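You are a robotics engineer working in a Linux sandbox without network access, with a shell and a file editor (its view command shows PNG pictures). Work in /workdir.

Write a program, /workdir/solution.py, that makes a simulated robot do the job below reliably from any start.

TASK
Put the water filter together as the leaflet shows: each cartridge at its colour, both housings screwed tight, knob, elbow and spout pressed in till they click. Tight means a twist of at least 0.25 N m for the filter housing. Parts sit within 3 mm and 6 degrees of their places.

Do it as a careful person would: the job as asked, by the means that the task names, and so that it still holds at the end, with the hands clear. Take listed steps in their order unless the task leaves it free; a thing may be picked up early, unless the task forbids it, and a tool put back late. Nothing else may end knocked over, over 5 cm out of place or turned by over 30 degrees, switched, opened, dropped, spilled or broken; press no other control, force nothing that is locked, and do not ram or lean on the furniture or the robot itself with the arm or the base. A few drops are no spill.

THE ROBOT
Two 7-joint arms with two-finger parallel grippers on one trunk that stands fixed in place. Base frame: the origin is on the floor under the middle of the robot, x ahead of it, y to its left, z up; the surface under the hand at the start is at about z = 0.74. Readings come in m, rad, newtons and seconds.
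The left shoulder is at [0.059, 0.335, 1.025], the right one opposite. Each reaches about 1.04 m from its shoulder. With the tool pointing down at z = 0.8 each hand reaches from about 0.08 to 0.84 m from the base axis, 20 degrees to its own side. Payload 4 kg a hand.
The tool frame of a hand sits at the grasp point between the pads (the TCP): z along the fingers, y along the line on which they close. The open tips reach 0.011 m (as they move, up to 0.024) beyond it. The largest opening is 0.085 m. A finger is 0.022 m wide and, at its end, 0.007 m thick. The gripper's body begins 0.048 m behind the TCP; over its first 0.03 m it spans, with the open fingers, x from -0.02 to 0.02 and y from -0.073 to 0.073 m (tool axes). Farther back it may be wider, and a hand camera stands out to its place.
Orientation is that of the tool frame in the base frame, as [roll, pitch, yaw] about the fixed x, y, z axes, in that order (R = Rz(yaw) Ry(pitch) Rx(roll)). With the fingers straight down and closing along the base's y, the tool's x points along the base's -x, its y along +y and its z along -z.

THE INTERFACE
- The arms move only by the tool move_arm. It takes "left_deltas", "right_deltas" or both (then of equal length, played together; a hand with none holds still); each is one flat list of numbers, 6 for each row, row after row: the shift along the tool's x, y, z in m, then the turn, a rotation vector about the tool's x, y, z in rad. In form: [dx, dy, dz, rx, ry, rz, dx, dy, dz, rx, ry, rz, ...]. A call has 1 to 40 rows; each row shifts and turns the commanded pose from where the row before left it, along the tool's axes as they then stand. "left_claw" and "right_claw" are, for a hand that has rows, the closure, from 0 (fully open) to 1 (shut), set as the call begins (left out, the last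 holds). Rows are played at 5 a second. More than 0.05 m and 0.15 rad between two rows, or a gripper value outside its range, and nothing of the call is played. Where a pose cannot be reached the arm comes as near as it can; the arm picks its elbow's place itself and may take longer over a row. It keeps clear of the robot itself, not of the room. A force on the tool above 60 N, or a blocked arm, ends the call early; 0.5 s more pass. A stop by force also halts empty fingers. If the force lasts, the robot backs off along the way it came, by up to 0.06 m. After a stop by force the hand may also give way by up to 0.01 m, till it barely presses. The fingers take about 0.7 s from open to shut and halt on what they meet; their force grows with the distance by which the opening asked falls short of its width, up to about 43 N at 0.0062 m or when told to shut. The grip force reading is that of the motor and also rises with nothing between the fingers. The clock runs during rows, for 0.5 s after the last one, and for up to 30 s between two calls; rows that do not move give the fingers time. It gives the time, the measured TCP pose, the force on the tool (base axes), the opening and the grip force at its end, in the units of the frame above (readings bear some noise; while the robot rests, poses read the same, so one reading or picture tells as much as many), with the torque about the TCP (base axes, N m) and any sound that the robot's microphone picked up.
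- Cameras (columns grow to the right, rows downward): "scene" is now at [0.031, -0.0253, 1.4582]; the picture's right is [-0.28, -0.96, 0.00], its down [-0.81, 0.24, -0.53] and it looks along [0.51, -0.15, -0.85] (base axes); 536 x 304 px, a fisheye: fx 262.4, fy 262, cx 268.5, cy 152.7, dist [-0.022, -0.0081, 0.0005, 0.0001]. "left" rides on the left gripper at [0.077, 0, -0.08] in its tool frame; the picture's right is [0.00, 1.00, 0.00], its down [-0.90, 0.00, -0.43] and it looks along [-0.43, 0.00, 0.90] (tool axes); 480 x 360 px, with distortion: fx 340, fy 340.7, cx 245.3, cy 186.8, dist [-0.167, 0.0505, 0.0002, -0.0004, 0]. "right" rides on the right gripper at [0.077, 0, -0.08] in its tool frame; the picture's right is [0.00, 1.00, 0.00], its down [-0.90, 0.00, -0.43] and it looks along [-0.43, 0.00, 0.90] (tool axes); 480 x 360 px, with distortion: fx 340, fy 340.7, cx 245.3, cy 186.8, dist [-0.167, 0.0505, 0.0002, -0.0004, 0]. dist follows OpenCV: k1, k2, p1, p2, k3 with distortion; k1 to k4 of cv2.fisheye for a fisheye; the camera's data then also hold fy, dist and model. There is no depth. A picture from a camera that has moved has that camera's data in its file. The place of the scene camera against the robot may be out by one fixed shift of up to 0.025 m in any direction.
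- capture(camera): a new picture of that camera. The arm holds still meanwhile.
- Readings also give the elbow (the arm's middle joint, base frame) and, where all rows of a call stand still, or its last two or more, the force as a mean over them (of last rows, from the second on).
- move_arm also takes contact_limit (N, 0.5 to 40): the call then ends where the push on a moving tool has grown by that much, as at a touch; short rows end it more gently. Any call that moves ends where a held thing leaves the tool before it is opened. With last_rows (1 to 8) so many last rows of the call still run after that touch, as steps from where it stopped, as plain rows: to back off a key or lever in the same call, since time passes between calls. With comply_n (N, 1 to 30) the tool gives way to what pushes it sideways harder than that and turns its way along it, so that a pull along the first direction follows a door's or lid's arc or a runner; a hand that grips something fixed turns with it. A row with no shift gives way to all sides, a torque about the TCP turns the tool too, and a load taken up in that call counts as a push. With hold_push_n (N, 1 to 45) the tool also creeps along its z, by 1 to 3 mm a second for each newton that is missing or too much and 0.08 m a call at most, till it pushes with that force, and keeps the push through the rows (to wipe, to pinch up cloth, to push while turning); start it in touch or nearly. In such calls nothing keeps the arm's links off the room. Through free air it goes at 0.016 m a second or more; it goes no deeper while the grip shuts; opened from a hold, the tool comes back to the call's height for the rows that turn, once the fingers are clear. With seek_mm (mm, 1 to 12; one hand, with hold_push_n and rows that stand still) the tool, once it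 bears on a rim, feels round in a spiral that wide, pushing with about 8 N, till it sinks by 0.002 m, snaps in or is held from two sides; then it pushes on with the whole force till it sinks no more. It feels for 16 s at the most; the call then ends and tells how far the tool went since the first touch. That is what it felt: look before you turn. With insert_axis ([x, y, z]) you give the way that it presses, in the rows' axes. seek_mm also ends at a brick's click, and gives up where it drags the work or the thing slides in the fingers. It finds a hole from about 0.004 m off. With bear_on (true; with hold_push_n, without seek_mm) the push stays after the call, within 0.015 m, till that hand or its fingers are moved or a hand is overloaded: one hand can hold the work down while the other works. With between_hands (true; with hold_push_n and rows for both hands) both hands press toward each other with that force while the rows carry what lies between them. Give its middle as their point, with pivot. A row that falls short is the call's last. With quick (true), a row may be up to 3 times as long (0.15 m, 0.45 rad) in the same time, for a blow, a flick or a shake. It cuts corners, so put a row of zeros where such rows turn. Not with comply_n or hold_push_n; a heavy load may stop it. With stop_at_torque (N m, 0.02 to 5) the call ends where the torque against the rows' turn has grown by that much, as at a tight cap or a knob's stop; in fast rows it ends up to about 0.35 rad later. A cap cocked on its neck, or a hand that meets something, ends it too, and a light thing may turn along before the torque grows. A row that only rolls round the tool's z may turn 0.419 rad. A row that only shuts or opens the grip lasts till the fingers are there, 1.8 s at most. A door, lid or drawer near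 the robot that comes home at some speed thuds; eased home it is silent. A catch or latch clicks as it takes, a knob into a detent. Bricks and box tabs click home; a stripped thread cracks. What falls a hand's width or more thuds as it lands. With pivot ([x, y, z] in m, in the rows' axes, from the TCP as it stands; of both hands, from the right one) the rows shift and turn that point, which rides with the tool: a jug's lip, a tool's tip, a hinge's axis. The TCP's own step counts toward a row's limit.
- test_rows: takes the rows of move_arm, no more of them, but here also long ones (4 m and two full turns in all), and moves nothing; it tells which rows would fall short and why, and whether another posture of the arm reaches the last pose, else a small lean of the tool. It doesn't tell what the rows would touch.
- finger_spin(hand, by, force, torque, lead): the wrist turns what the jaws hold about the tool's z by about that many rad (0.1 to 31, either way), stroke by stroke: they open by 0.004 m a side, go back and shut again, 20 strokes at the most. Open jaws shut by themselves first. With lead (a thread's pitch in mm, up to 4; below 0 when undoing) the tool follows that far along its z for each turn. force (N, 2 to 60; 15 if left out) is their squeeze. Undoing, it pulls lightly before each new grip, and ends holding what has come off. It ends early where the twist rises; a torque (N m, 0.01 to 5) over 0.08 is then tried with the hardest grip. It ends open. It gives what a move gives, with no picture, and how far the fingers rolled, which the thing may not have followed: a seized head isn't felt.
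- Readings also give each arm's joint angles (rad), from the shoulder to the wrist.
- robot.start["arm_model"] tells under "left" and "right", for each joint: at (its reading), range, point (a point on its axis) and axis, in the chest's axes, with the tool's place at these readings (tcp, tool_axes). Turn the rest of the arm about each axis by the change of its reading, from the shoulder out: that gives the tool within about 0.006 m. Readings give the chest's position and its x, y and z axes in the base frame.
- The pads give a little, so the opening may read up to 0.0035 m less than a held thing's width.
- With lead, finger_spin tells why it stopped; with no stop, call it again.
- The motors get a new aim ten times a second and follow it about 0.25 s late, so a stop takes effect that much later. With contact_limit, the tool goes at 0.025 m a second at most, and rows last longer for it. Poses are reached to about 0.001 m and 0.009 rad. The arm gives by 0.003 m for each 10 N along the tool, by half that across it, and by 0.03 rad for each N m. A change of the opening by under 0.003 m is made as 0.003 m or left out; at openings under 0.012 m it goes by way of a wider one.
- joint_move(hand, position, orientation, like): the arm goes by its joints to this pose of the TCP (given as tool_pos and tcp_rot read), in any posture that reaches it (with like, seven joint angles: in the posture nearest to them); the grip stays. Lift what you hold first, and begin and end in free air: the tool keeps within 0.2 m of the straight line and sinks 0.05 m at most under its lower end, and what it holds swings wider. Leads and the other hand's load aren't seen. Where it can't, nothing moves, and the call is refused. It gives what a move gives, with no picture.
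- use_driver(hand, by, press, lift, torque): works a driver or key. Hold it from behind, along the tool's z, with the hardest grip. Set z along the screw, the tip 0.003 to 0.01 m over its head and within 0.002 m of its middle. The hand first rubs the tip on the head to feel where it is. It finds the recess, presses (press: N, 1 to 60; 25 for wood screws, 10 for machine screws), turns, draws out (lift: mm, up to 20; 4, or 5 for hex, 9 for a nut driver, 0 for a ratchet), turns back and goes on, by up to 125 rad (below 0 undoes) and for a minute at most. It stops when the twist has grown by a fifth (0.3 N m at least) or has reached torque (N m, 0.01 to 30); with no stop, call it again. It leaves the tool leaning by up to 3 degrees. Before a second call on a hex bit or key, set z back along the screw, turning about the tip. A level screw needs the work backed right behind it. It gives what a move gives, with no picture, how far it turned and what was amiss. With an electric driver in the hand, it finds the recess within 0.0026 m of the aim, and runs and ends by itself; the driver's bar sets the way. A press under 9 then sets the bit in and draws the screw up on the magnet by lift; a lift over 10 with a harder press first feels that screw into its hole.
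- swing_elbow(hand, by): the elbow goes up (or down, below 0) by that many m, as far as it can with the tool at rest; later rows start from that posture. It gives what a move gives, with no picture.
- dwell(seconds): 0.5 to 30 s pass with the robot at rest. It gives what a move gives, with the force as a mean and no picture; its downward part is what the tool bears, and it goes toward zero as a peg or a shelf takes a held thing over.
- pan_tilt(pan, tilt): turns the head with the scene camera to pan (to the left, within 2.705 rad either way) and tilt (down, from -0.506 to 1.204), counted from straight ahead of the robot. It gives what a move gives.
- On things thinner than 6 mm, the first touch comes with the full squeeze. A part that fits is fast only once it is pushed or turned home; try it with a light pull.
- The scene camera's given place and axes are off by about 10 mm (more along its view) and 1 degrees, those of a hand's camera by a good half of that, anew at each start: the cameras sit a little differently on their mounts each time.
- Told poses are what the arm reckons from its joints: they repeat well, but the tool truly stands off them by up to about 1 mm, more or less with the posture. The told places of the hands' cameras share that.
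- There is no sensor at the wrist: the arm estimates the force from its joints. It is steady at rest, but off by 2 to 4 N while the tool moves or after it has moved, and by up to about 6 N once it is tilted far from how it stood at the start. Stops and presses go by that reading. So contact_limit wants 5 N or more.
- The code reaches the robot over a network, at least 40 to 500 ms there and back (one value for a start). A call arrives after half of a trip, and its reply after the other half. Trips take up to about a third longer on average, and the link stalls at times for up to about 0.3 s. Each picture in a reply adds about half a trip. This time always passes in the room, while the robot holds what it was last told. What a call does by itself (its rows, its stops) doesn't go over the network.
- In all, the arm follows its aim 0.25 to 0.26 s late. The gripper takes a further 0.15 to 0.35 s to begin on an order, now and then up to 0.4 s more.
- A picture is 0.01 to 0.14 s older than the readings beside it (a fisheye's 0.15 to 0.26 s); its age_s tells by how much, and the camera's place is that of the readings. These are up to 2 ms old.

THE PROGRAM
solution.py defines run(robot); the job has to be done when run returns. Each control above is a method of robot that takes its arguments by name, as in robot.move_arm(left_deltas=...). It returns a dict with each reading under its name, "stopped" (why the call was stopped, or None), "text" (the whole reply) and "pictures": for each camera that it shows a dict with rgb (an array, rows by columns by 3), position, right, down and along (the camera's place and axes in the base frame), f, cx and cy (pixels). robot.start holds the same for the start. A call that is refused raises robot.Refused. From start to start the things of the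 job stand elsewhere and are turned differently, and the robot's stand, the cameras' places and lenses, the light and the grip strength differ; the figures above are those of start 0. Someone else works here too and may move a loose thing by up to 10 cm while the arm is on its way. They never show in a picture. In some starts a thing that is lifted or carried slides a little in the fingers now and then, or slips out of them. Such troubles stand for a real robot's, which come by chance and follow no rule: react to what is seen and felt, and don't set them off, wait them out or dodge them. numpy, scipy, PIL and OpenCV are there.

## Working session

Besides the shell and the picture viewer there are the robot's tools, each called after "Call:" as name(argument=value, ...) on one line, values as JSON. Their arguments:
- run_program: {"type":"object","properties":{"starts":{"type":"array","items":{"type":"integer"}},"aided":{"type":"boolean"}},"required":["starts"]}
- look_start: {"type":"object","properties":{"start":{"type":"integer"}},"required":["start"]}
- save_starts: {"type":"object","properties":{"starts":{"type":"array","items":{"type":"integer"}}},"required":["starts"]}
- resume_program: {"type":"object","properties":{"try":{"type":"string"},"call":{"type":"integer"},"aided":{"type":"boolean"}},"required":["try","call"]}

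Start 0 reads:
t: 0.0
left_tool_pos: [0.5046, 0.2008, 1.0394]
left_tcp_rot: [-3.141, 0.0, 3.14]
left_wrist_force: [0.1, 0.0, -0.2]
left_ft_torque: [0.01, 0.01, 0.0]
left_gripper_width: 0.0852
left_gripper_force: 0.0
left_joint angles: [-0.241, 0.513, -0.866, 1.384, 0.389, 1.421, 2.525]
left_elbow: [0.2549, 0.386, 1.394]
right_tool_pos: [0.504, -0.2031, 1.0053]
right_tcp_rot: [-3.142, 0.002, -3.14]
right_wrist_force: [0.1, -0.1, 0.0]
right_ft_torque: [0.01, 0.01, 0.0]
right_gripper_width: 0.0852
right_gripper_force: 0.1
right_joint angles: [-0.276, 0.552, -0.908, 1.47, 0.44, 1.333, 2.48]
right_elbow: [0.2661, -0.396, 1.386]
chest position: [-0.0002, 0.0, 1.0248]
chest axes: [[1.0, 0.0004, 0.0], [-0.0004, 1.0, 0.0], [0.0, 0.0, 1.0]]
head pan, tilt: [-0.283, 1.007]
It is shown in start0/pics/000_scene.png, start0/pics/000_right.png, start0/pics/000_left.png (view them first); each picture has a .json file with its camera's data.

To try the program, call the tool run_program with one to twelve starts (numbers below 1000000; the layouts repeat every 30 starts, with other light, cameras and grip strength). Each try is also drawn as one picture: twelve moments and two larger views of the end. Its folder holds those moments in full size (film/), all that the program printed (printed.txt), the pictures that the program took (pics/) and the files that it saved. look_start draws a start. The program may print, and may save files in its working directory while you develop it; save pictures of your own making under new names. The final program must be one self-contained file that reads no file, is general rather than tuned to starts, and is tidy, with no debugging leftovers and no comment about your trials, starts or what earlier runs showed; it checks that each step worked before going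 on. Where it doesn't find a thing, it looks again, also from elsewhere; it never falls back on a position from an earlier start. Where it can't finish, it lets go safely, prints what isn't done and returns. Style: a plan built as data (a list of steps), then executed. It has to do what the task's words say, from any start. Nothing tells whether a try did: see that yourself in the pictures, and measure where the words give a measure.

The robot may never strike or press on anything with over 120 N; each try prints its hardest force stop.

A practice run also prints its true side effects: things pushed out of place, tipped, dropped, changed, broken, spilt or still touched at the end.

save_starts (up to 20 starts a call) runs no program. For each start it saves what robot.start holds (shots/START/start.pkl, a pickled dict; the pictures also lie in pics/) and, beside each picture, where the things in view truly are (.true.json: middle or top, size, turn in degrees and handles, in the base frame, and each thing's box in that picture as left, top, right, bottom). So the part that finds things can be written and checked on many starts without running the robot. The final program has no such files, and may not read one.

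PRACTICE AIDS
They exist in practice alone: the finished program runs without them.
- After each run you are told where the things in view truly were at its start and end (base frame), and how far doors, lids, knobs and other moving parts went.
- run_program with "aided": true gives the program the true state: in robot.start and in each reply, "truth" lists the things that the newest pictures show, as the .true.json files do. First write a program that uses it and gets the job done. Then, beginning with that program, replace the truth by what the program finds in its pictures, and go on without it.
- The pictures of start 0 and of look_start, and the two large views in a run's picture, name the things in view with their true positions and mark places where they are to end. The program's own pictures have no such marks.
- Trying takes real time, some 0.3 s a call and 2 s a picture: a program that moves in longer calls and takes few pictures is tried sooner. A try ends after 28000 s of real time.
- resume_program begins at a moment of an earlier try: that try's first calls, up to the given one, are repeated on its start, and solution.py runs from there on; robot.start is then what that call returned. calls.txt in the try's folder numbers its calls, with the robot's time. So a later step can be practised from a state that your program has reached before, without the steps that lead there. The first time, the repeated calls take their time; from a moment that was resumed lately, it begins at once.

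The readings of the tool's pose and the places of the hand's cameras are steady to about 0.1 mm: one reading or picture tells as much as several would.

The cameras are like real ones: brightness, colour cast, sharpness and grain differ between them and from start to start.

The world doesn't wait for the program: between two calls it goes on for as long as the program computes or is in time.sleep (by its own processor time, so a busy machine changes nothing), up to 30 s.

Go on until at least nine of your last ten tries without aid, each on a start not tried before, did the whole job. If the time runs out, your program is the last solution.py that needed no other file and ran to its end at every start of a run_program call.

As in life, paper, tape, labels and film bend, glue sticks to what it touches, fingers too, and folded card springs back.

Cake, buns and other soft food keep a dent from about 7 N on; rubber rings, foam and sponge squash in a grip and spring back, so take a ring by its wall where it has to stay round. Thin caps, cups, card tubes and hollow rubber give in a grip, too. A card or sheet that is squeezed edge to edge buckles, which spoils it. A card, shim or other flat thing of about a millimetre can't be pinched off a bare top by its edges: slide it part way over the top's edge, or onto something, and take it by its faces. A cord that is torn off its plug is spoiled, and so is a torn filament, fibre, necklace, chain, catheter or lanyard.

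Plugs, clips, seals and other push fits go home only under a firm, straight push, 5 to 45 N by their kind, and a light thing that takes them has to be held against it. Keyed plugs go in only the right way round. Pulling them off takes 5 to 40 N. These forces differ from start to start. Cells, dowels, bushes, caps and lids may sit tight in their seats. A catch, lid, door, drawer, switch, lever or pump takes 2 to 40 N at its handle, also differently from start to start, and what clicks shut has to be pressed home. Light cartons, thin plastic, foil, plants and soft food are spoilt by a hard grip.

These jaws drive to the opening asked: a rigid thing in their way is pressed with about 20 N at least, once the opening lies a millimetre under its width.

```bash
cd /workdir; ls -laR . | head -50; cat start0/pics/*.json; nproc; free -g; python3 -c "import cv2, scipy, numpy, sys; print(cv2.__version__, scipy.__version__, numpy.__version__, sys.version)"; pip list 2>/dev/null
```

```text
.:
total 16
drwxr-xr-x  4 agent agent 4096 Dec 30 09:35 .
drwxr-xr-x 22 root  root  4096 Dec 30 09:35 ..
drwxr-xr-x  2 agent agent 4096 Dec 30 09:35 pics
drwxr-xr-x  3 agent agent 4096 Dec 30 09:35 start0

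./pics:
total 8
drwxr-xr-x 2 agent agent 4096 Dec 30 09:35 .
drwxr-xr-x 4 agent agent 4096 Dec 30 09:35 ..

./start0:
total 12
drwxr-xr-x 3 agent agent 4096 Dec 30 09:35 .
drwxr-xr-x 4 agent agent 4096 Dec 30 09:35 ..
drwxr-xr-x 2 agent agent 4096 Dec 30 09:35 pics

./start0/pics:
total 696
drwxr-xr-x 2 agent agent   4096 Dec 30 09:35 .
drwxr-xr-x 3 agent agent   4096 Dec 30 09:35 ..
-rw-r--r-- 1 agent agent    271 Jan  1  1970 000_left.json
-rw-r--r-- 1 agent agent 207244 Jan  1  1970 000_left.png
-rw-r--r-- 1 agent agent    272 Jan  1  1970 000_right.json
-rw-r--r-- 1 agent agent 223439 Jan  1  1970 000_right.png
-rw-r--r-- 1 agent agent    275 Jan  1  1970 000_scene.json
-rw-r--r-- 1 agent agent 255897 Jan  1  1970 000_scene.png
{"position": [0.4277, 0.2006, 1.1193], "right": [0.0028, 1.0, 0.0], "down": [0.9026, -0.0025, 0.4306], "along": [0.4306, -0.0012, -0.9026], "f": 340.0, "cx": 245.3, "cy": 186.8, "fy": 340.7, "dist": [-0.167, 0.0505, 0.0002, -0.0004, 0], "model": "radial", "age_s": 0.032}{"position": [0.427, -0.2024, 1.0851], "right": [0.0001, 1.0, -0.0005], "down": [0.902, 0.0001, 0.4318], "along": [0.4318, -0.0004, -0.902], "f": 340.0, "cx": 245.3, "cy": 186.8, "fy": 340.7, "dist": [-0.167, 0.0505, 0.0002, -0.0004, 0], "model": "radial", "age_s": 0.044}{"position": [0.031, -0.0253, 1.4582], "right": [-0.2786, -0.9604, 0.0], "down": [-0.8121, 0.2355, -0.5339], "along": [0.5128, -0.1487, -0.8455], "f": 262.4, "cx": 268.5, "cy": 152.7, "fy": 262.0, "dist": [-0.022, -0.0081, 0.0005, 0.0001], "model": "fisheye", "age_s": 0.245}2
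               total        used        free      shared  buff/cache   available
Mem:               3           0           3           0           0           3
Swap:              0           0           0
4.12.0 1.16.1 2.3.5 3.13.15 (main, Aug  5 2026, 12:25:43) [GCC 15.3.0]
```

View /workdir/start0/pics/000_scene.png

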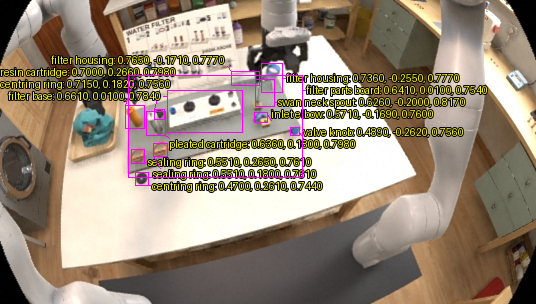

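View /workdir/start0/pics/000_right.png

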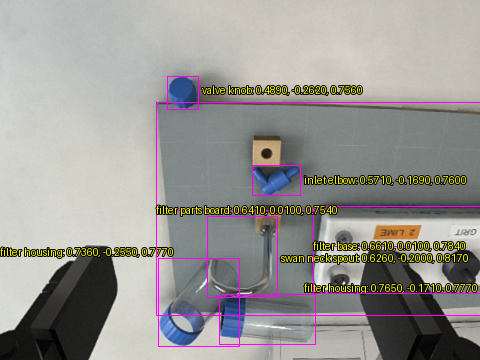

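View /workdir/start0/pics/000_left.png

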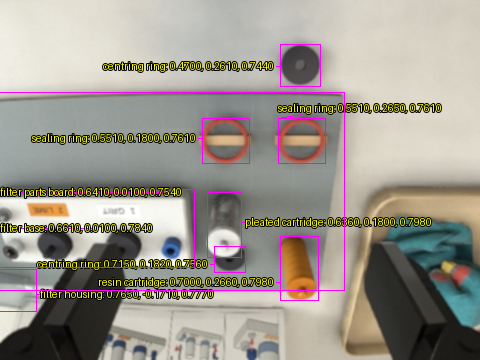

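Call:
save_starts(starts=[0,1,2,3,4,5,6,7,8,9,10,11,12,13,14,15,16,17,18,19])

```text
shots/0: start.pkl, pics/000_scene.true.json, pics/000_right.true.json, pics/000_left.true.json
shots/1: start.pkl, pics/000_scene.true.json, pics/000_right.true.json, pics/000_left.true.json
shots/2: start.pkl, pics/000_scene.true.json, pics/000_right.true.json, pics/000_left.true.json
shots/3: start.pkl, pics/000_scene.true.json, pics/000_right.true.json, pics/000_left.true.json
shots/4: start.pkl, pics/000_scene.true.json, pics/000_right.true.json, pics/000_left.true.json
shots/5: start.pkl, pics/000_scene.true.json, pics/000_right.true.json, pics/000_left.true.json
shots/6: start.pkl, pics/000_scene.true.json, pics/000_right.true.json, pics/000_left.true.json
shots/7: start.pkl, pics/000_scene.true.json, pics/000_right.true.json, pics/000_left.true.json
shots/8: start.pkl, pics/000_scene.true.json, pics/000_right.true.json, pics/000_left.true.json
shots/9: start.pkl, pics/000_scene.true.json, pics/000_right.true.json, pics/000_left.true.json
shots/10: start.pkl, pics/000_scene.true.json, pics/000_right.true.json, pics/000_left.true.json
shots/11: start.pkl, pics/000_scene.true.json, pics/000_right.true.json, pics/000_left.true.json
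shots/12: start.pkl, pics/000_scene.true.json, pics/000_right.true.json, pics/000_left.true.json
shots/13: start.pkl, pics/000_scene.true.json, pics/000_right.true.json, pics/000_left.true.json
shots/14: start.pkl, pics/000_scene.true.json, pics/000_right.true.json, pics/000_left.true.json
shots/15: start.pkl, pics/000_scene.true.json, pics/000_right.true.json, pics/000_left.true.json
shots/16: start.pkl, pics/000_scene.true.json, pics/000_right.true.json, pics/000_left.true.json
shots/17: start.pkl, pics/000_scene.true.json, pics/000_right.true.json, pics/000_left.true.json
shots/18: start.pkl, pics/000_scene.true.json, pics/000_right.true.json, pics/000_left.true.json
shots/19: start.pkl, pics/000_scene.true.json, pics/000_right.true.json, pics/000_left.true.json
```

Call:
look_start(start=1)

```text
t: 0.0
left_tool_pos: [0.4335, 0.6207, 1.0108]
left_tcp_rot: [-3.141, 0.002, -3.141]
left_wrist_force: [0.0, 0.0, -0.1]
left_ft_torque: [0.0, 0.0, 0.0]
left_gripper_width: 0.0853
left_gripper_force: 0.2
left_joint angles: [-0.487, 0.422, 0.271, 1.445, -0.115, 1.29, -2.374]
left_elbow: [0.211, 0.416, 1.4079]
right_tool_pos: [0.4541, -0.2983, 1.0622]
right_tcp_rot: [3.141, 0.0, -3.141]
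right_wrist_force: [0.1, 0.0, 0.1]
right_ft_torque: [-0.01, 0.0, -0.02]
right_gripper_width: 0.0853
right_gripper_force: 0.0
right_joint angles: [-0.791, 0.606, -1.491, 1.539, 0.602, 1.55, 2.445]
right_elbow: [0.2169, -0.5041, 1.3749]
chest position: [-0.0, -0.0001, 1.0248]
chest axes: [[1.0, -0.0002, 0.0], [0.0002, 1.0, 0.0], [0.0, 0.0, 1.0]]
head pan, tilt: [-0.169, 1.047]
pictures: runs/002_start1/pics/000_scene.png, runs/002_start1/pics/000_right.png, runs/002_start1/pics/000_left.png
```

```bash
cd /workdir; ls -R shots/0 runs; cat shots/0/pics/*.true.json; python3 -c "
import pickle
d=pickle.load(open('shots/0/start.pkl','rb'))
for k,v in d.items():
    if k=='pictures':
        for c,p in v.items(): print(c,{a:(b.shape if a=='rgb' else b) for a,b in p.items()})
    else: print(k,repr(v))
"
```

```text
runs:
002_start1

runs/002_start1:
pics

runs/002_start1/pics:
000_left.json
000_left.png
000_right.json
000_right.png
000_scene.json
000_scene.png

shots/0:
pics
start.pkl

shots/0/pics:
000_left.json
000_left.png
000_left.true.json
000_right.json
000_right.png
000_right.true.json
000_scene.json
000_scene.png
000_scene.true.json
{"time_s": 0.0, "things": [{"name": "sealing ring", "centre": [0.551, 0.265, 0.761], "size": [0.052, 0.051, 0.004], "yaw": -90.0, "tilt": 0, "foot_top_z": [0.759, 0.763], "box": [278, 118, 325, 163]}, {"name": "pleated cartridge", "centre": [0.636, 0.18, 0.798], "size": [0.034, 0.034, 0.092], "yaw": -90.0, "tilt": 0, "foot_top_z": [0.752, 0.844], "box": [207, 192, 241, 257]}, {"name": "centring ring", "centre": [0.715, 0.182, 0.756], "size": [0.042, 0.041, 0.008], "yaw": -145.0, "tilt": 0, "foot_top_z": [0.752, 0.76], "box": [214, 246, 245, 272]}, {"name": "sealing ring", "centre": [0.551, 0.18, 0.761], "size": [0.052, 0.051, 0.004], "yaw":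 -90.0, "tilt": 0, "foot_top_z": [0.759, 0.763], "box": [202, 118, 249, 163]}, {"name": "resin cartridge", "centre": [0.7, 0.266, 0.798], "size": [0.034, 0.034, 0.092], "yaw": 177.0, "tilt": 0, "foot_top_z": [0.752, 0.844], "box": [280, 236, 318, 300]}, {"name": "centring ring", "centre": [0.47, 0.261, 0.744], "size": [0.042, 0.041, 0.008], "yaw": 160.0, "tilt": 0, "foot_top_z": [0.74, 0.748], "box": [280, 44, 320, 86]}, {"name": "filter housing", "centre": [0.765, -0.171, 0.777], "size": [0.053, 0.052, 0.112], "yaw": 170.0, "tilt": 91, "foot_top_z": [0.75, 0.804], "box": [-12, 269, 36, 311]}, {"name": "filter housing", "centre": [0.736, -0.255, 0.777], "size": [0.053, 0.052, 0.112], "yaw": -123.0, "tilt": 91, "foot_top_z": [0.75, 0.805]}, {"name": "swan neck spout", "centre": [0.626, -0.2, 0.817], "size": [0.061, 0.018, 0.128], "yaw": -90.0, "tilt": 4, "foot_top_z": [0.751, 0.883]}, {"name": "inlet elbow", "centre": [0.571, -0.169, 0.76], "size": [0.034, 0.018, 0.044], "yaw": 39.0, "tilt": 91, "foot_top_z": [0.748, 0.771]}, {"name": "valve knob", "centre": [0.489, -0.262, 0.756], "size": [0.026, 0.026, 0.02], "yaw": -42.0, "tilt": 36, "foot_top_z": [0.737, 0.774]}, {"name": "filter base", "centre": [0.661, 0.01, 0.784], "size": [0.25, 0.1, 0.064], "yaw": -90.0, "tilt": 0, "foot_top_z": [0.752, 0.816], "box": [-10, 189, 194, 267]}, {"name": "filter parts board", "centre": [0.641, 0.01, 0.754], "size": [0.6, 0.28, 0.028], "yaw": -90.0, "tilt": 0, "foot_top_z": [0.74, 0.768], "box": [-11, 92, 344, 290]}]}{"time_s": 0.0, "things": [{"name": "sealing ring", "centre": [0.551, 0.265, 0.761], "size": [0.052, 0.051, 0.004], "yaw": -90.0, "tilt": 0, "foot_top_z": [0.759, 0.763]}, {"name": "pleated cartridge", "centre": [0.636, 0.18, 0.798], "size": [0.034, 0.034, 0.092], "yaw": -90.0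, "tilt": 0, "foot_top_z": [0.752, 0.844]}, {"name": "centring ring", "centre": [0.715, 0.182, 0.756], "size": [0.042, 0.041, 0.008], "yaw": -145.0, "tilt": 0, "foot_top_z": [0.752, 0.76]}, {"name": "sealing ring", "centre": [0.551, 0.18, 0.761], "size": [0.052, 0.051, 0.004], "yaw": -90.0, "tilt": 0, "foot_top_z": [0.759, 0.763]}, {"name": "resin cartridge", "centre": [0.7, 0.266, 0.798], "size": [0.034, 0.034, 0.092], "yaw": 177.0, "tilt": 0, "foot_top_z": [0.752, 0.844]}, {"name": "centring ring", "centre": [0.47, 0.261, 0.744], "size": [0.042, 0.041, 0.008], "yaw": 160.0, "tilt": 0, "foot_top_z": [0.74, 0.748]}, {"name": "filter housing", "centre": [0.765, -0.171, 0.777], "size": [0.053, 0.052, 0.112], "yaw": 170.0, "tilt": 91, "foot_top_z": [0.75, 0.804], "box": [219, 294, 315, 344]}, {"name": "filter housing", "centre": [0.736, -0.255, 0.777], "size": [0.053, 0.052, 0.112], "yaw": -123.0, "tilt": 91, "foot_top_z": [0.75, 0.805], "box": [158, 258, 239, 346]}, {"name": "swan neck spout", "centre": [0.626, -0.2, 0.817], "size": [0.061, 0.018, 0.128], "yaw": -90.0, "tilt": 4, "foot_top_z": [0.751, 0.883], "box": [207, 216, 277, 297]}, {"name": "inlet elbow", "centre": [0.571, -0.169, 0.76], "size": [0.034, 0.018, 0.044], "yaw": 39.0, "tilt": 91, "foot_top_z": [0.748, 0.771], "box": [252, 165, 300, 195]}, {"name": "valve knob", "centre": [0.489, -0.262, 0.756], "size": [0.026, 0.026, 0.02], "yaw": -42.0, "tilt": 36, "foot_top_z": [0.737, 0.774], "box": [167, 76, 198, 109]}, {"name": "filter base", "centre": [0.661, 0.01, 0.784], "size": [0.25, 0.1, 0.064], "yaw": -90.0, "tilt": 0, "foot_top_z": [0.752, 0.816], "box": [313, 206, 503, 293]}, {"name": "filter parts board", "centre": [0.641, 0.01, 0.754], "size": [0.6, 0.28, 0.028], "yaw": -90.0, "tilt": 0, "foot_top_z": [0.74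, 0.768], "box": [156, 102, 502, 315]}]}{"time_s": 0.0, "things": [{"name": "sealing ring", "centre": [0.551, 0.265, 0.761], "size": [0.052, 0.051, 0.004], "yaw": -90.0, "tilt": 0, "foot_top_z": [0.759, 0.763], "box": [131, 149, 144, 163]}, {"name": "pleated cartridge", "centre": [0.636, 0.18, 0.798], "size": [0.034, 0.034, 0.092], "yaw": -90.0, "tilt": 0, "foot_top_z": [0.752, 0.844], "box": [146, 111, 165, 135]}, {"name": "centring ring", "centre": [0.715, 0.182, 0.756], "size": [0.042, 0.041, 0.008], "yaw": -145.0, "tilt": 0, "foot_top_z": [0.752, 0.76], "box": [154, 109, 164, 119]}, {"name": "sealing ring", "centre": [0.551, 0.18, 0.761], "size": [0.052, 0.051, 0.004], "yaw": -90.0, "tilt": 0, "foot_top_z": [0.759, 0.763], "box": [153, 143, 167, 156]}, {"name": "resin cartridge", "centre": [0.7, 0.266, 0.798], "size": [0.034, 0.034, 0.092], "yaw": 177.0, "tilt": 0, "foot_top_z": [0.752, 0.844], "box": [125, 105, 144, 128]}, {"name": "centring ring", "centre": [0.47, 0.261, 0.744], "size": [0.042, 0.041, 0.008], "yaw": 160.0, "tilt": 0, "foot_top_z": [0.74, 0.748], "box": [135, 172, 148, 185]}, {"name": "filter housing", "centre": [0.765, -0.171, 0.777], "size": [0.053, 0.052, 0.112], "yaw": 170.0, "tilt": 91, "foot_top_z": [0.75, 0.804], "box": [231, 71, 259, 85]}, {"name": "filter housing", "centre": [0.736, -0.255, 0.777], "size": [0.053, 0.052, 0.112], "yaw": -123.0, "tilt": 91, "foot_top_z": [0.75, 0.805], "box": [261, 63, 282, 92]}, {"name": "swan neck spout", "centre": [0.626, -0.2, 0.817], "size": [0.061, 0.018, 0.128], "yaw": -90.0, "tilt": 4, "foot_top_z": [0.751, 0.883], "box": [255, 79, 274, 106]}, {"name": "inlet elbow", "centre": [0.571, -0.169, 0.76], "size": [0.034, 0.018, 0.044], "yaw": 39.0, "tilt": 91, "foot_top_z": [0.748, 0.771], "box": [254, 112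, 267, 122]}, {"name": "valve knob", "centre": [0.489, -0.262, 0.756], "size": [0.026, 0.026, 0.02], "yaw": -42.0, "tilt": 36, "foot_top_z": [0.737, 0.774], "box": [290, 127, 299, 135]}, {"name": "filter base", "centre": [0.661, 0.01, 0.784], "size": [0.25, 0.1, 0.064], "yaw": -90.0, "tilt": 0, "foot_top_z": [0.752, 0.816], "box": [167, 90, 242, 132]}, {"name": "filter parts board", "centre": [0.641, 0.01, 0.754], "size": [0.6, 0.28, 0.028], "yaw": -90.0, "tilt": 0, "foot_top_z": [0.74, 0.768], "box": [128, 75, 302, 177]}]}stopped None
text 't: 0.0\nleft_tool_pos: [0.5046, 0.2008, 1.0394]\nleft_tcp_rot: [-3.141, 0.0, 3.14]\nleft_wrist_force: [0.1, 0.0, -0.2]\nleft_ft_torque: [0.01, 0.01, 0.0]\nleft_gripper_width: 0.0852\nleft_gripper_force: 0.0\nleft_joint angles: [-0.241, 0.513, -0.866, 1.384, 0.389, 1.421, 2.525]\nleft_elbow: [0.2549, 0.386, 1.394]\nright_tool_pos: [0.504, -0.2031, 1.0053]\nright_tcp_rot: [-3.142, 0.002, -3.14]\nright_wrist_force: [0.1, -0.1, 0.0]\nright_ft_torque: [0.01, 0.01, 0.0]\nright_gripper_width: 0.0852\nright_gripper_force: 0.1\nright_joint angles: [-0.276, 0.552, -0.908, 1.47, 0.44, 1.333, 2.48]\nright_elbow: [0.2661, -0.396, 1.386]\nchest position: [-0.0002, 0.0, 1.0248]\nchest axes: [[1.0, 0.0004, 0.0], [-0.0004, 1.0, 0.0], [0.0, 0.0, 1.0]]\nhead pan, tilt: [-0.283, 1.007]'
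t 0.0
left_tool_pos [0.5046, 0.2008, 1.0394]
left_tcp_rot [-3.141, 0.0, 3.14]
left_wrist_force [0.1, 0.0, -0.2]
left_ft_torque [0.01, 0.01, 0.0]
left_gripper_width 0.0852
left_gripper_force 0.0
left_joint angles [-0.241, 0.513, -0.866, 1.384, 0.389, 1.421, 2.525]
left_elbow [0.2549, 0.386, 1.394]
right_tool_pos [0.504, -0.2031, 1.0053]
right_tcp_rot [-3.142, 0.002, -3.14]
right_wrist_force [0.1, -0.1, 0.0]
right_ft_torque [0.01, 0.01, 0.0]
right_gripper_width 0.0852
right_gripper_force 0.1
right_joint angles [-0.276, 0.552, -0.908, 1.47, 0.44, 1.333, 2.48]
right_elbow [0.2661, -0.396, 1.386]
chest position [-0.0002, 0.0, 1.0248]
chest axes [[1.0, 0.0004, 0.0], [-0.0004, 1.0, 0.0], [0.0, 0.0, 1.0]]
head pan, tilt [-0.283, 1.007]
scene {'position': array([ 0.031 , -0.0253,  1.4582]), 'right': array([-0.2786, -0.9604,  0.    ]), 'down': array([-0.8121,  0.2355, -0.5339]), 'along': array([ 0.5128, -0.1487, -0.8455]), 'f': 262.4, 'cx': 268.5, 'cy': 152.7, 'fy': 262.0, 'dist': array([-0.022 , -0.0081,  0.0005,  0.0001]), 'model': 'fisheye', 'age_s': 0.245, 'rgb': (304, 536, 3)}
right {'position': array([ 0.427 , -0.2024,  1.0851]), 'right': array([ 1.e-04,  1.e+00, -5.e-04]), 'down': array([9.020e-01, 1.000e-04, 4.318e-01]), 'along': array([ 4.318e-01, -4.000e-04, -9.020e-01]), 'f': 340.0, 'cx': 245.3, 'cy': 186.8, 'fy': 340.7, 'dist': array([-0.167 ,  0.0505,  0.0002, -0.0004,  0.    ]), 'model': 'radial', 'age_s': 0.044, 'rgb': (360, 480, 3)}
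left {'position': array([0.4277, 0.2006, 1.1193]), 'right': array([0.0028, 1.    , 0.    ]), 'down': array([ 0.9026, -0.0025,  0.4306]), 'along': array([ 0.4306, -0.0012, -0.9026]), 'f': 340.0, 'cx': 245.3, 'cy': 186.8, 'fy': 340.7, 'dist': array([-0.167 ,  0.0505,  0.0002, -0.0004,  0.    ]), 'model': 'radial', 'age_s': 0.032, 'rgb': (360, 480, 3)}
arm_model {'left': {'at': [-0.24051, 0.5133, -0.86568, 1.38352, 0.38834, 1.42, 2.52532], 'range': [[-3.05433, 3.05433], [-2.19911, 2.19911], [-3.05433, 3.05433], [0.03491, 2.53073], [-3.05433, 3.05433], [-2.04204, 2.04204], [-3.05433, 3.05433]], 'point': [[0.06, 0.33, -0.1284], [0.0587, 0.3352, 0.0], [0.1575, 0.366, 0.1833], [0.2547, 0.3856, 0.3689], [0.4196, 0.2612, 0.3399], [0.5048, 0.2004, 0.324], [0.5047, 0.2004, 0.1565]], 'axis': [[0.0, 0.0, -1.0], [-0.2383, 0.9712, 0.0], [0.4769, 0.117, 0.8711], [0.4899, 0.7875, -0.374], [0.8058, -0.5728, -0.1505], [0.5794, 0.815, 0.0005], [0.0001, 0.0005, -1.0]], 'slides': [False, False, False, False, False, False, False], 'tcp': [0.5047, 0.2004, 0.0145], 'tool_axes': [[-1.0, 0.0017, -0.0001], [0.0017, 1.0, 0.0005], [0.0001, 0.0005, -1.0]]}, 'right': {'at': [-0.27646, 0.55135, -0.90827, 1.46957, 0.43965, 1.33308, 2.48011], 'range': [[-3.05433, 3.05433], [-2.19911, 2.19911], [-3.05433, 3.05433], [0.03491, 2.53073], [-3.05433, 3.05433], [-2.04204, 2.04204], [-3.05433, 3.05433]], 'point': [[0.06, -0.33, -0.1284], [0.0585, -0.3352, 0.0], [0.1628, -0.3714, 0.1792], [0.2658, -0.3965, 0.361], [0.4225, -0.267, 0.3148], [0.5036, -0.2035, 0.29], [0.5037, -0.2033, 0.1225]], 'axis': [[0.0, 0.0, 1.0], [0.2729, 0.962, 0.0], [-0.504, 0.143, -0.8518], [-0.4783, 0.775, 0.4131], [-0.7665, -0.5979, 0.2344], [-0.6152, 0.7883, -0.0008], [-0.0014, -0.0001, 1.0]], 'slides': [False, False, False, False, False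, False, False], 'tcp': [0.5039, -0.2033, -0.0195], 'tool_axes': [[-1.0, -0.0012, -0.0014], [-0.0012, 1.0, 0.0001], [0.0014, 0.0001, -1.0]]}}
```

View /workdir/runs/002_start1/pics/000_scene.png

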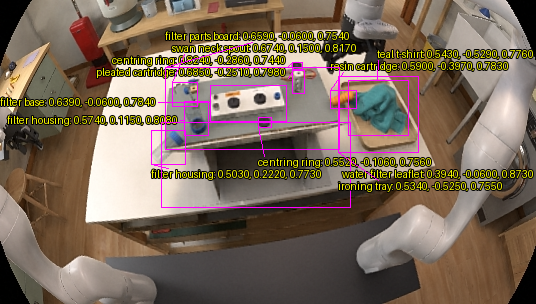

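```bash
cd /workdir; mkdir -p v tools; cat > tools/mont.py <<'E'
import sys, cv2, numpy as np
def mont(files, out, cols=2, scale=1.0, labels=None):
    ims=[]
    for i,f in enumerate(files):
        im=cv2.imread(f) if isinstance(f,str) else f
        im=cv2.resize(im,None,fx=scale,fy=scale,interpolation=cv2.INTER_CUBIC)
        lab=labels[i] if labels else (f[-32:] if isinstance(f,str) else str(i))
        cv2.putText(im,lab,(4,14),0,0.45,(0,255,255),1)
        ims.append(im)
    h=max(i.shape[0] for i in ims); w=max(i.shape[1] for i in ims)
    rows=(len(ims)+cols-1)//cols
    M=np.zeros((rows*h,cols*w,3),np.uint8)
    for k,im in enumerate(ims):
        M[k//cols*h:k//cols*h+im.shape[0],k%cols*w:k%cols*w+im.shape[1]]=im
    cv2.imwrite(out,M)
if __name__=='__main__':
    mont(sys.argv[4:],sys.argv[1],int(sys.argv[2]),float(sys.argv[3]))
E
python3 tools/mont.py v/a.png 1 3 shots/0/pics/000_scene.png
python3 tools/mont.py v/b.png 2 2 shots/0/pics/000_right.png shots/0/pics/000_left.png
python3 tools/mont.py v/c.png 3 1.2 shots/{1,2,3,4,5,6,7,8,9}/pics/000_scene.png

```

```text
(no output)
```

Call:
save_starts(starts=[20,21,22,23,24,25,26,27,28,29])

```text
shots/20: start.pkl, pics/000_scene.true.json, pics/000_right.true.json, pics/000_left.true.json
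shots/21: start.pkl, pics/000_scene.true.json, pics/000_right.true.json, pics/000_left.true.json
shots/22: start.pkl, pics/000_scene.true.json, pics/000_right.true.json, pics/000_left.true.json
shots/23: start.pkl, pics/000_scene.true.json, pics/000_right.true.json, pics/000_left.true.json
shots/24: start.pkl, pics/000_scene.true.json, pics/000_right.true.json, pics/000_left.true.json
shots/25: start.pkl, pics/000_scene.true.json, pics/000_right.true.json, pics/000_left.true.json
shots/26: start.pkl, pics/000_scene.true.json, pics/000_right.true.json, pics/000_left.true.json
shots/27: start.pkl, pics/000_scene.true.json, pics/000_right.true.json, pics/000_left.true.json
shots/28: start.pkl, pics/000_scene.true.json, pics/000_right.true.json, pics/000_left.true.json
shots/29: start.pkl, pics/000_scene.true.json, pics/000_right.true.json, pics/000_left.true.json
```

View /workdir/v/a.png

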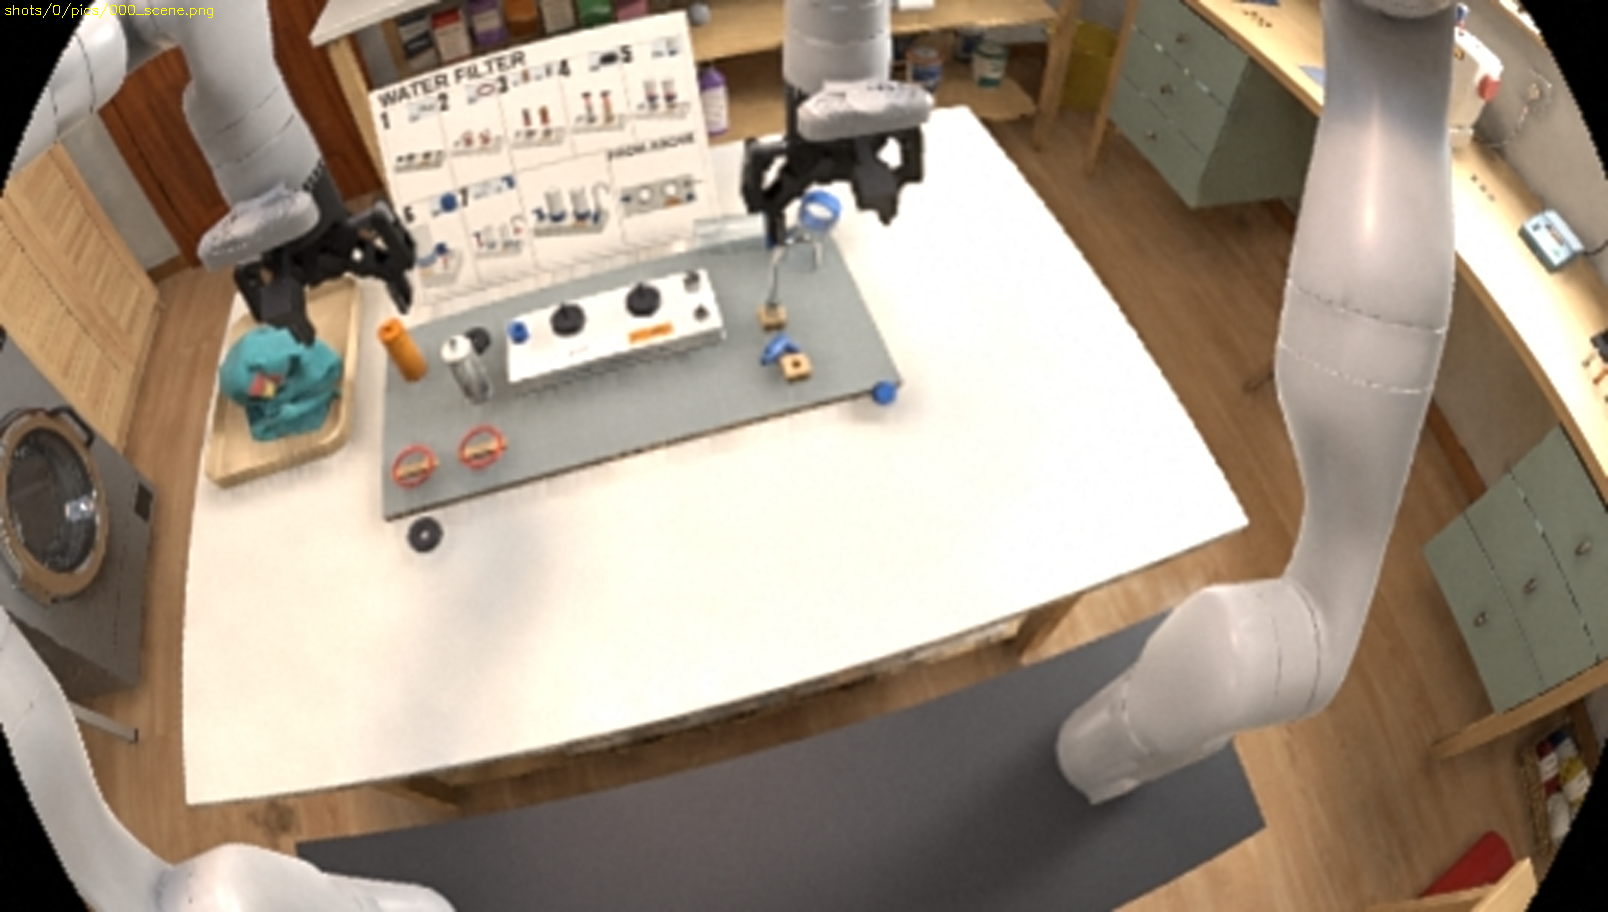

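View /workdir/v/b.png

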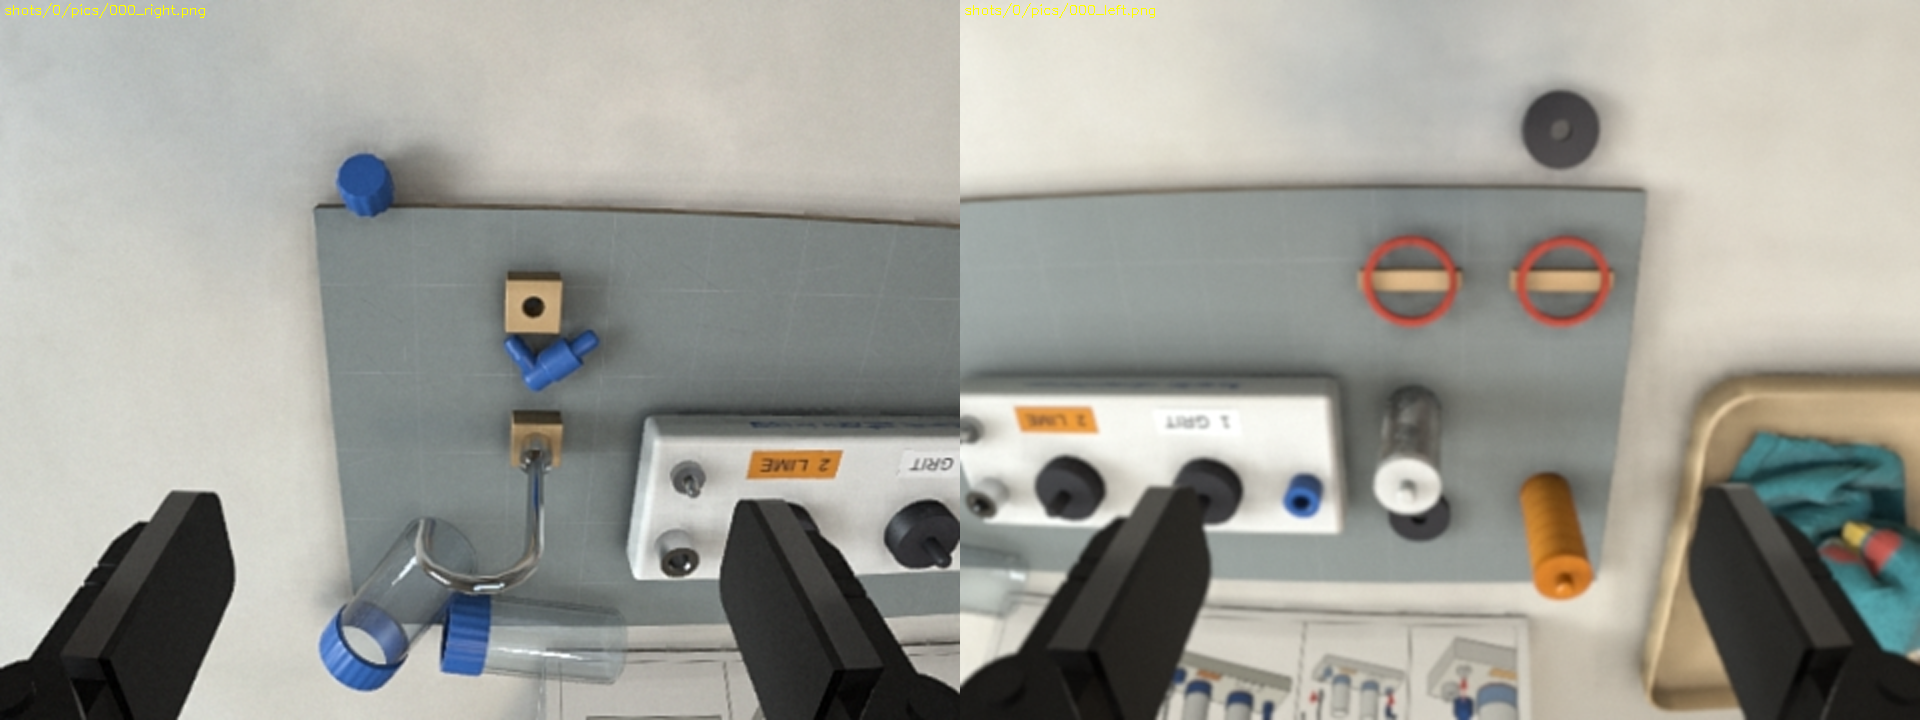

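View /workdir/v/c.png

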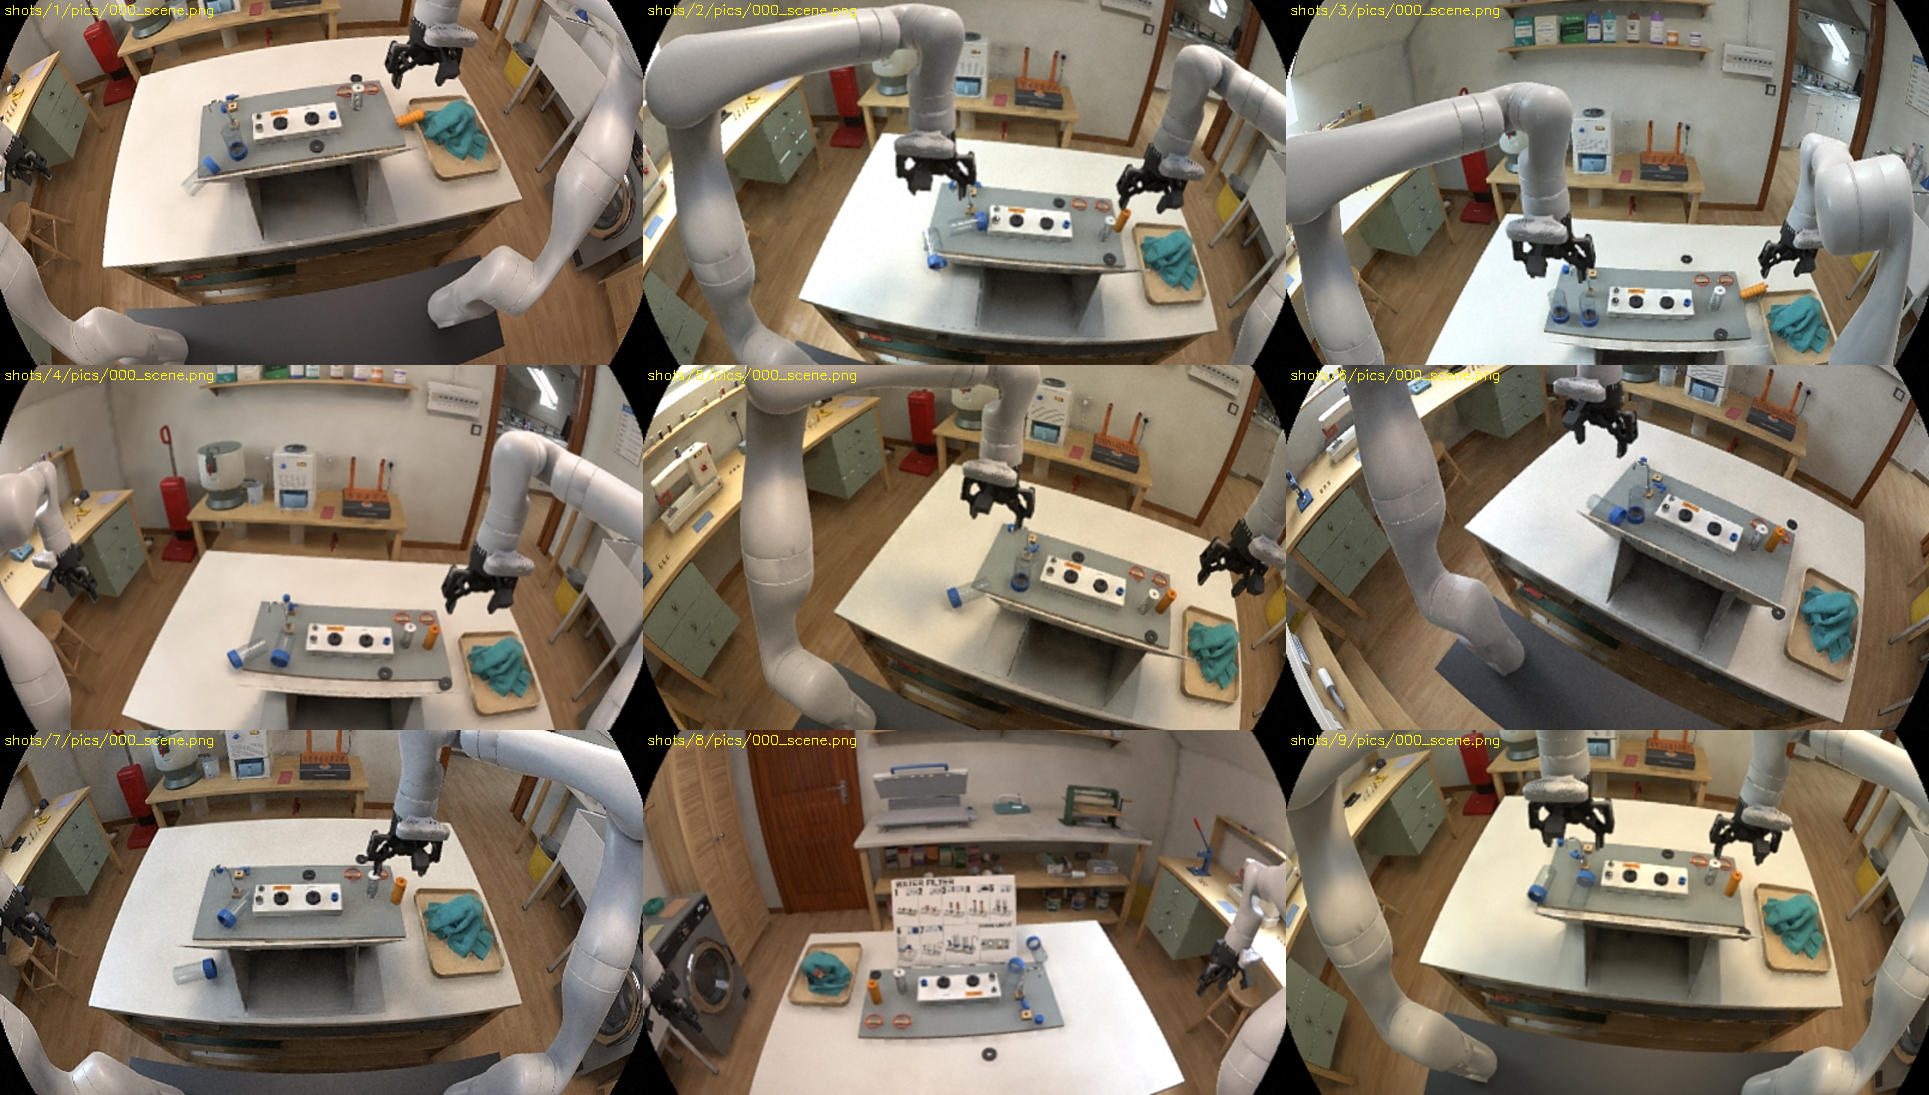

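```bash
cd /workdir; 
python3 tools/mont.py v/c.png 3 1.2 shots/{10,11,12,13,14,15,16,17,18,19}/pics/000_scene.png
python3 tools/mont.py v/d.png 3 1.2 shots/{20,21,22,23,24,25,26,27,28,29}/pics/000_scene.png
cat > tools/truth.py <<'E'
import json, glob, numpy as np
def load(s):
    T={}
    for c in ['scene','left','right']:
        for t in json.load(open(f'/workdir/shots/{s}/pics/000_{c}.true.json'))['things']:
            T[(t['name'],tuple(t['centre']))]=t
    return list(T.values())
if __name__=='__main__':
    from collections import defaultdict
    rows=defaultdict(list)
    for s in range(30):
        T=load(s)
        b=[t for t in T if t['name']=='filter parts board'][0]
        a=np.radians(b['yaw']); R=np.array([[np.cos(a),np.sin(a)],[-np.sin(a),np.cos(a)]])
        print(s,'board',b['centre'],b['yaw'],b['foot_top_z'],len(T))
        for t in T:
            p=R@(np.array(t['centre'][:2])-b['centre'][:2])
            rows[t['name']].append(f"{s:2d} ({p[0]*1000:5.0f},{p[1]*1000:5.0f},{(t['centre'][2]-b['foot_top_z'][0])*1000:4.0f}) y{(t['yaw']-b['yaw']+180)%360-180:5.0f} t{t['tilt']:3d}")
    for k,v in rows.items():
        if k=='filter parts board': continue
        print(k)
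        for i in range(0,len(v),4): print('  ',' | '.join(v[i:i+4]))
E
python3 tools/truth.py
```

```text
0 board [0.641, 0.01, 0.754] -90.0 [0.74, 0.768] 13
1 board [0.659, -0.06, 0.754] 90.0 [0.74, 0.768] 15Traceback (most recent call last):
  File "/workdir/tools/truth.py", line 18, in <module>
    rows[t['name']].append(f"{s:2d} ({p[0]*1000:5.0f},{p[1]*1000:5.0f},{(t['centre'][2]-b['foot_top_z'][0])*1000:4.0f}) y{(t['yaw']-b['yaw']+180)%360-180:5.0f} t{t['tilt']:3d}")
                                                                                                                           ~^^^^^^^
KeyError: 'yaw'
```

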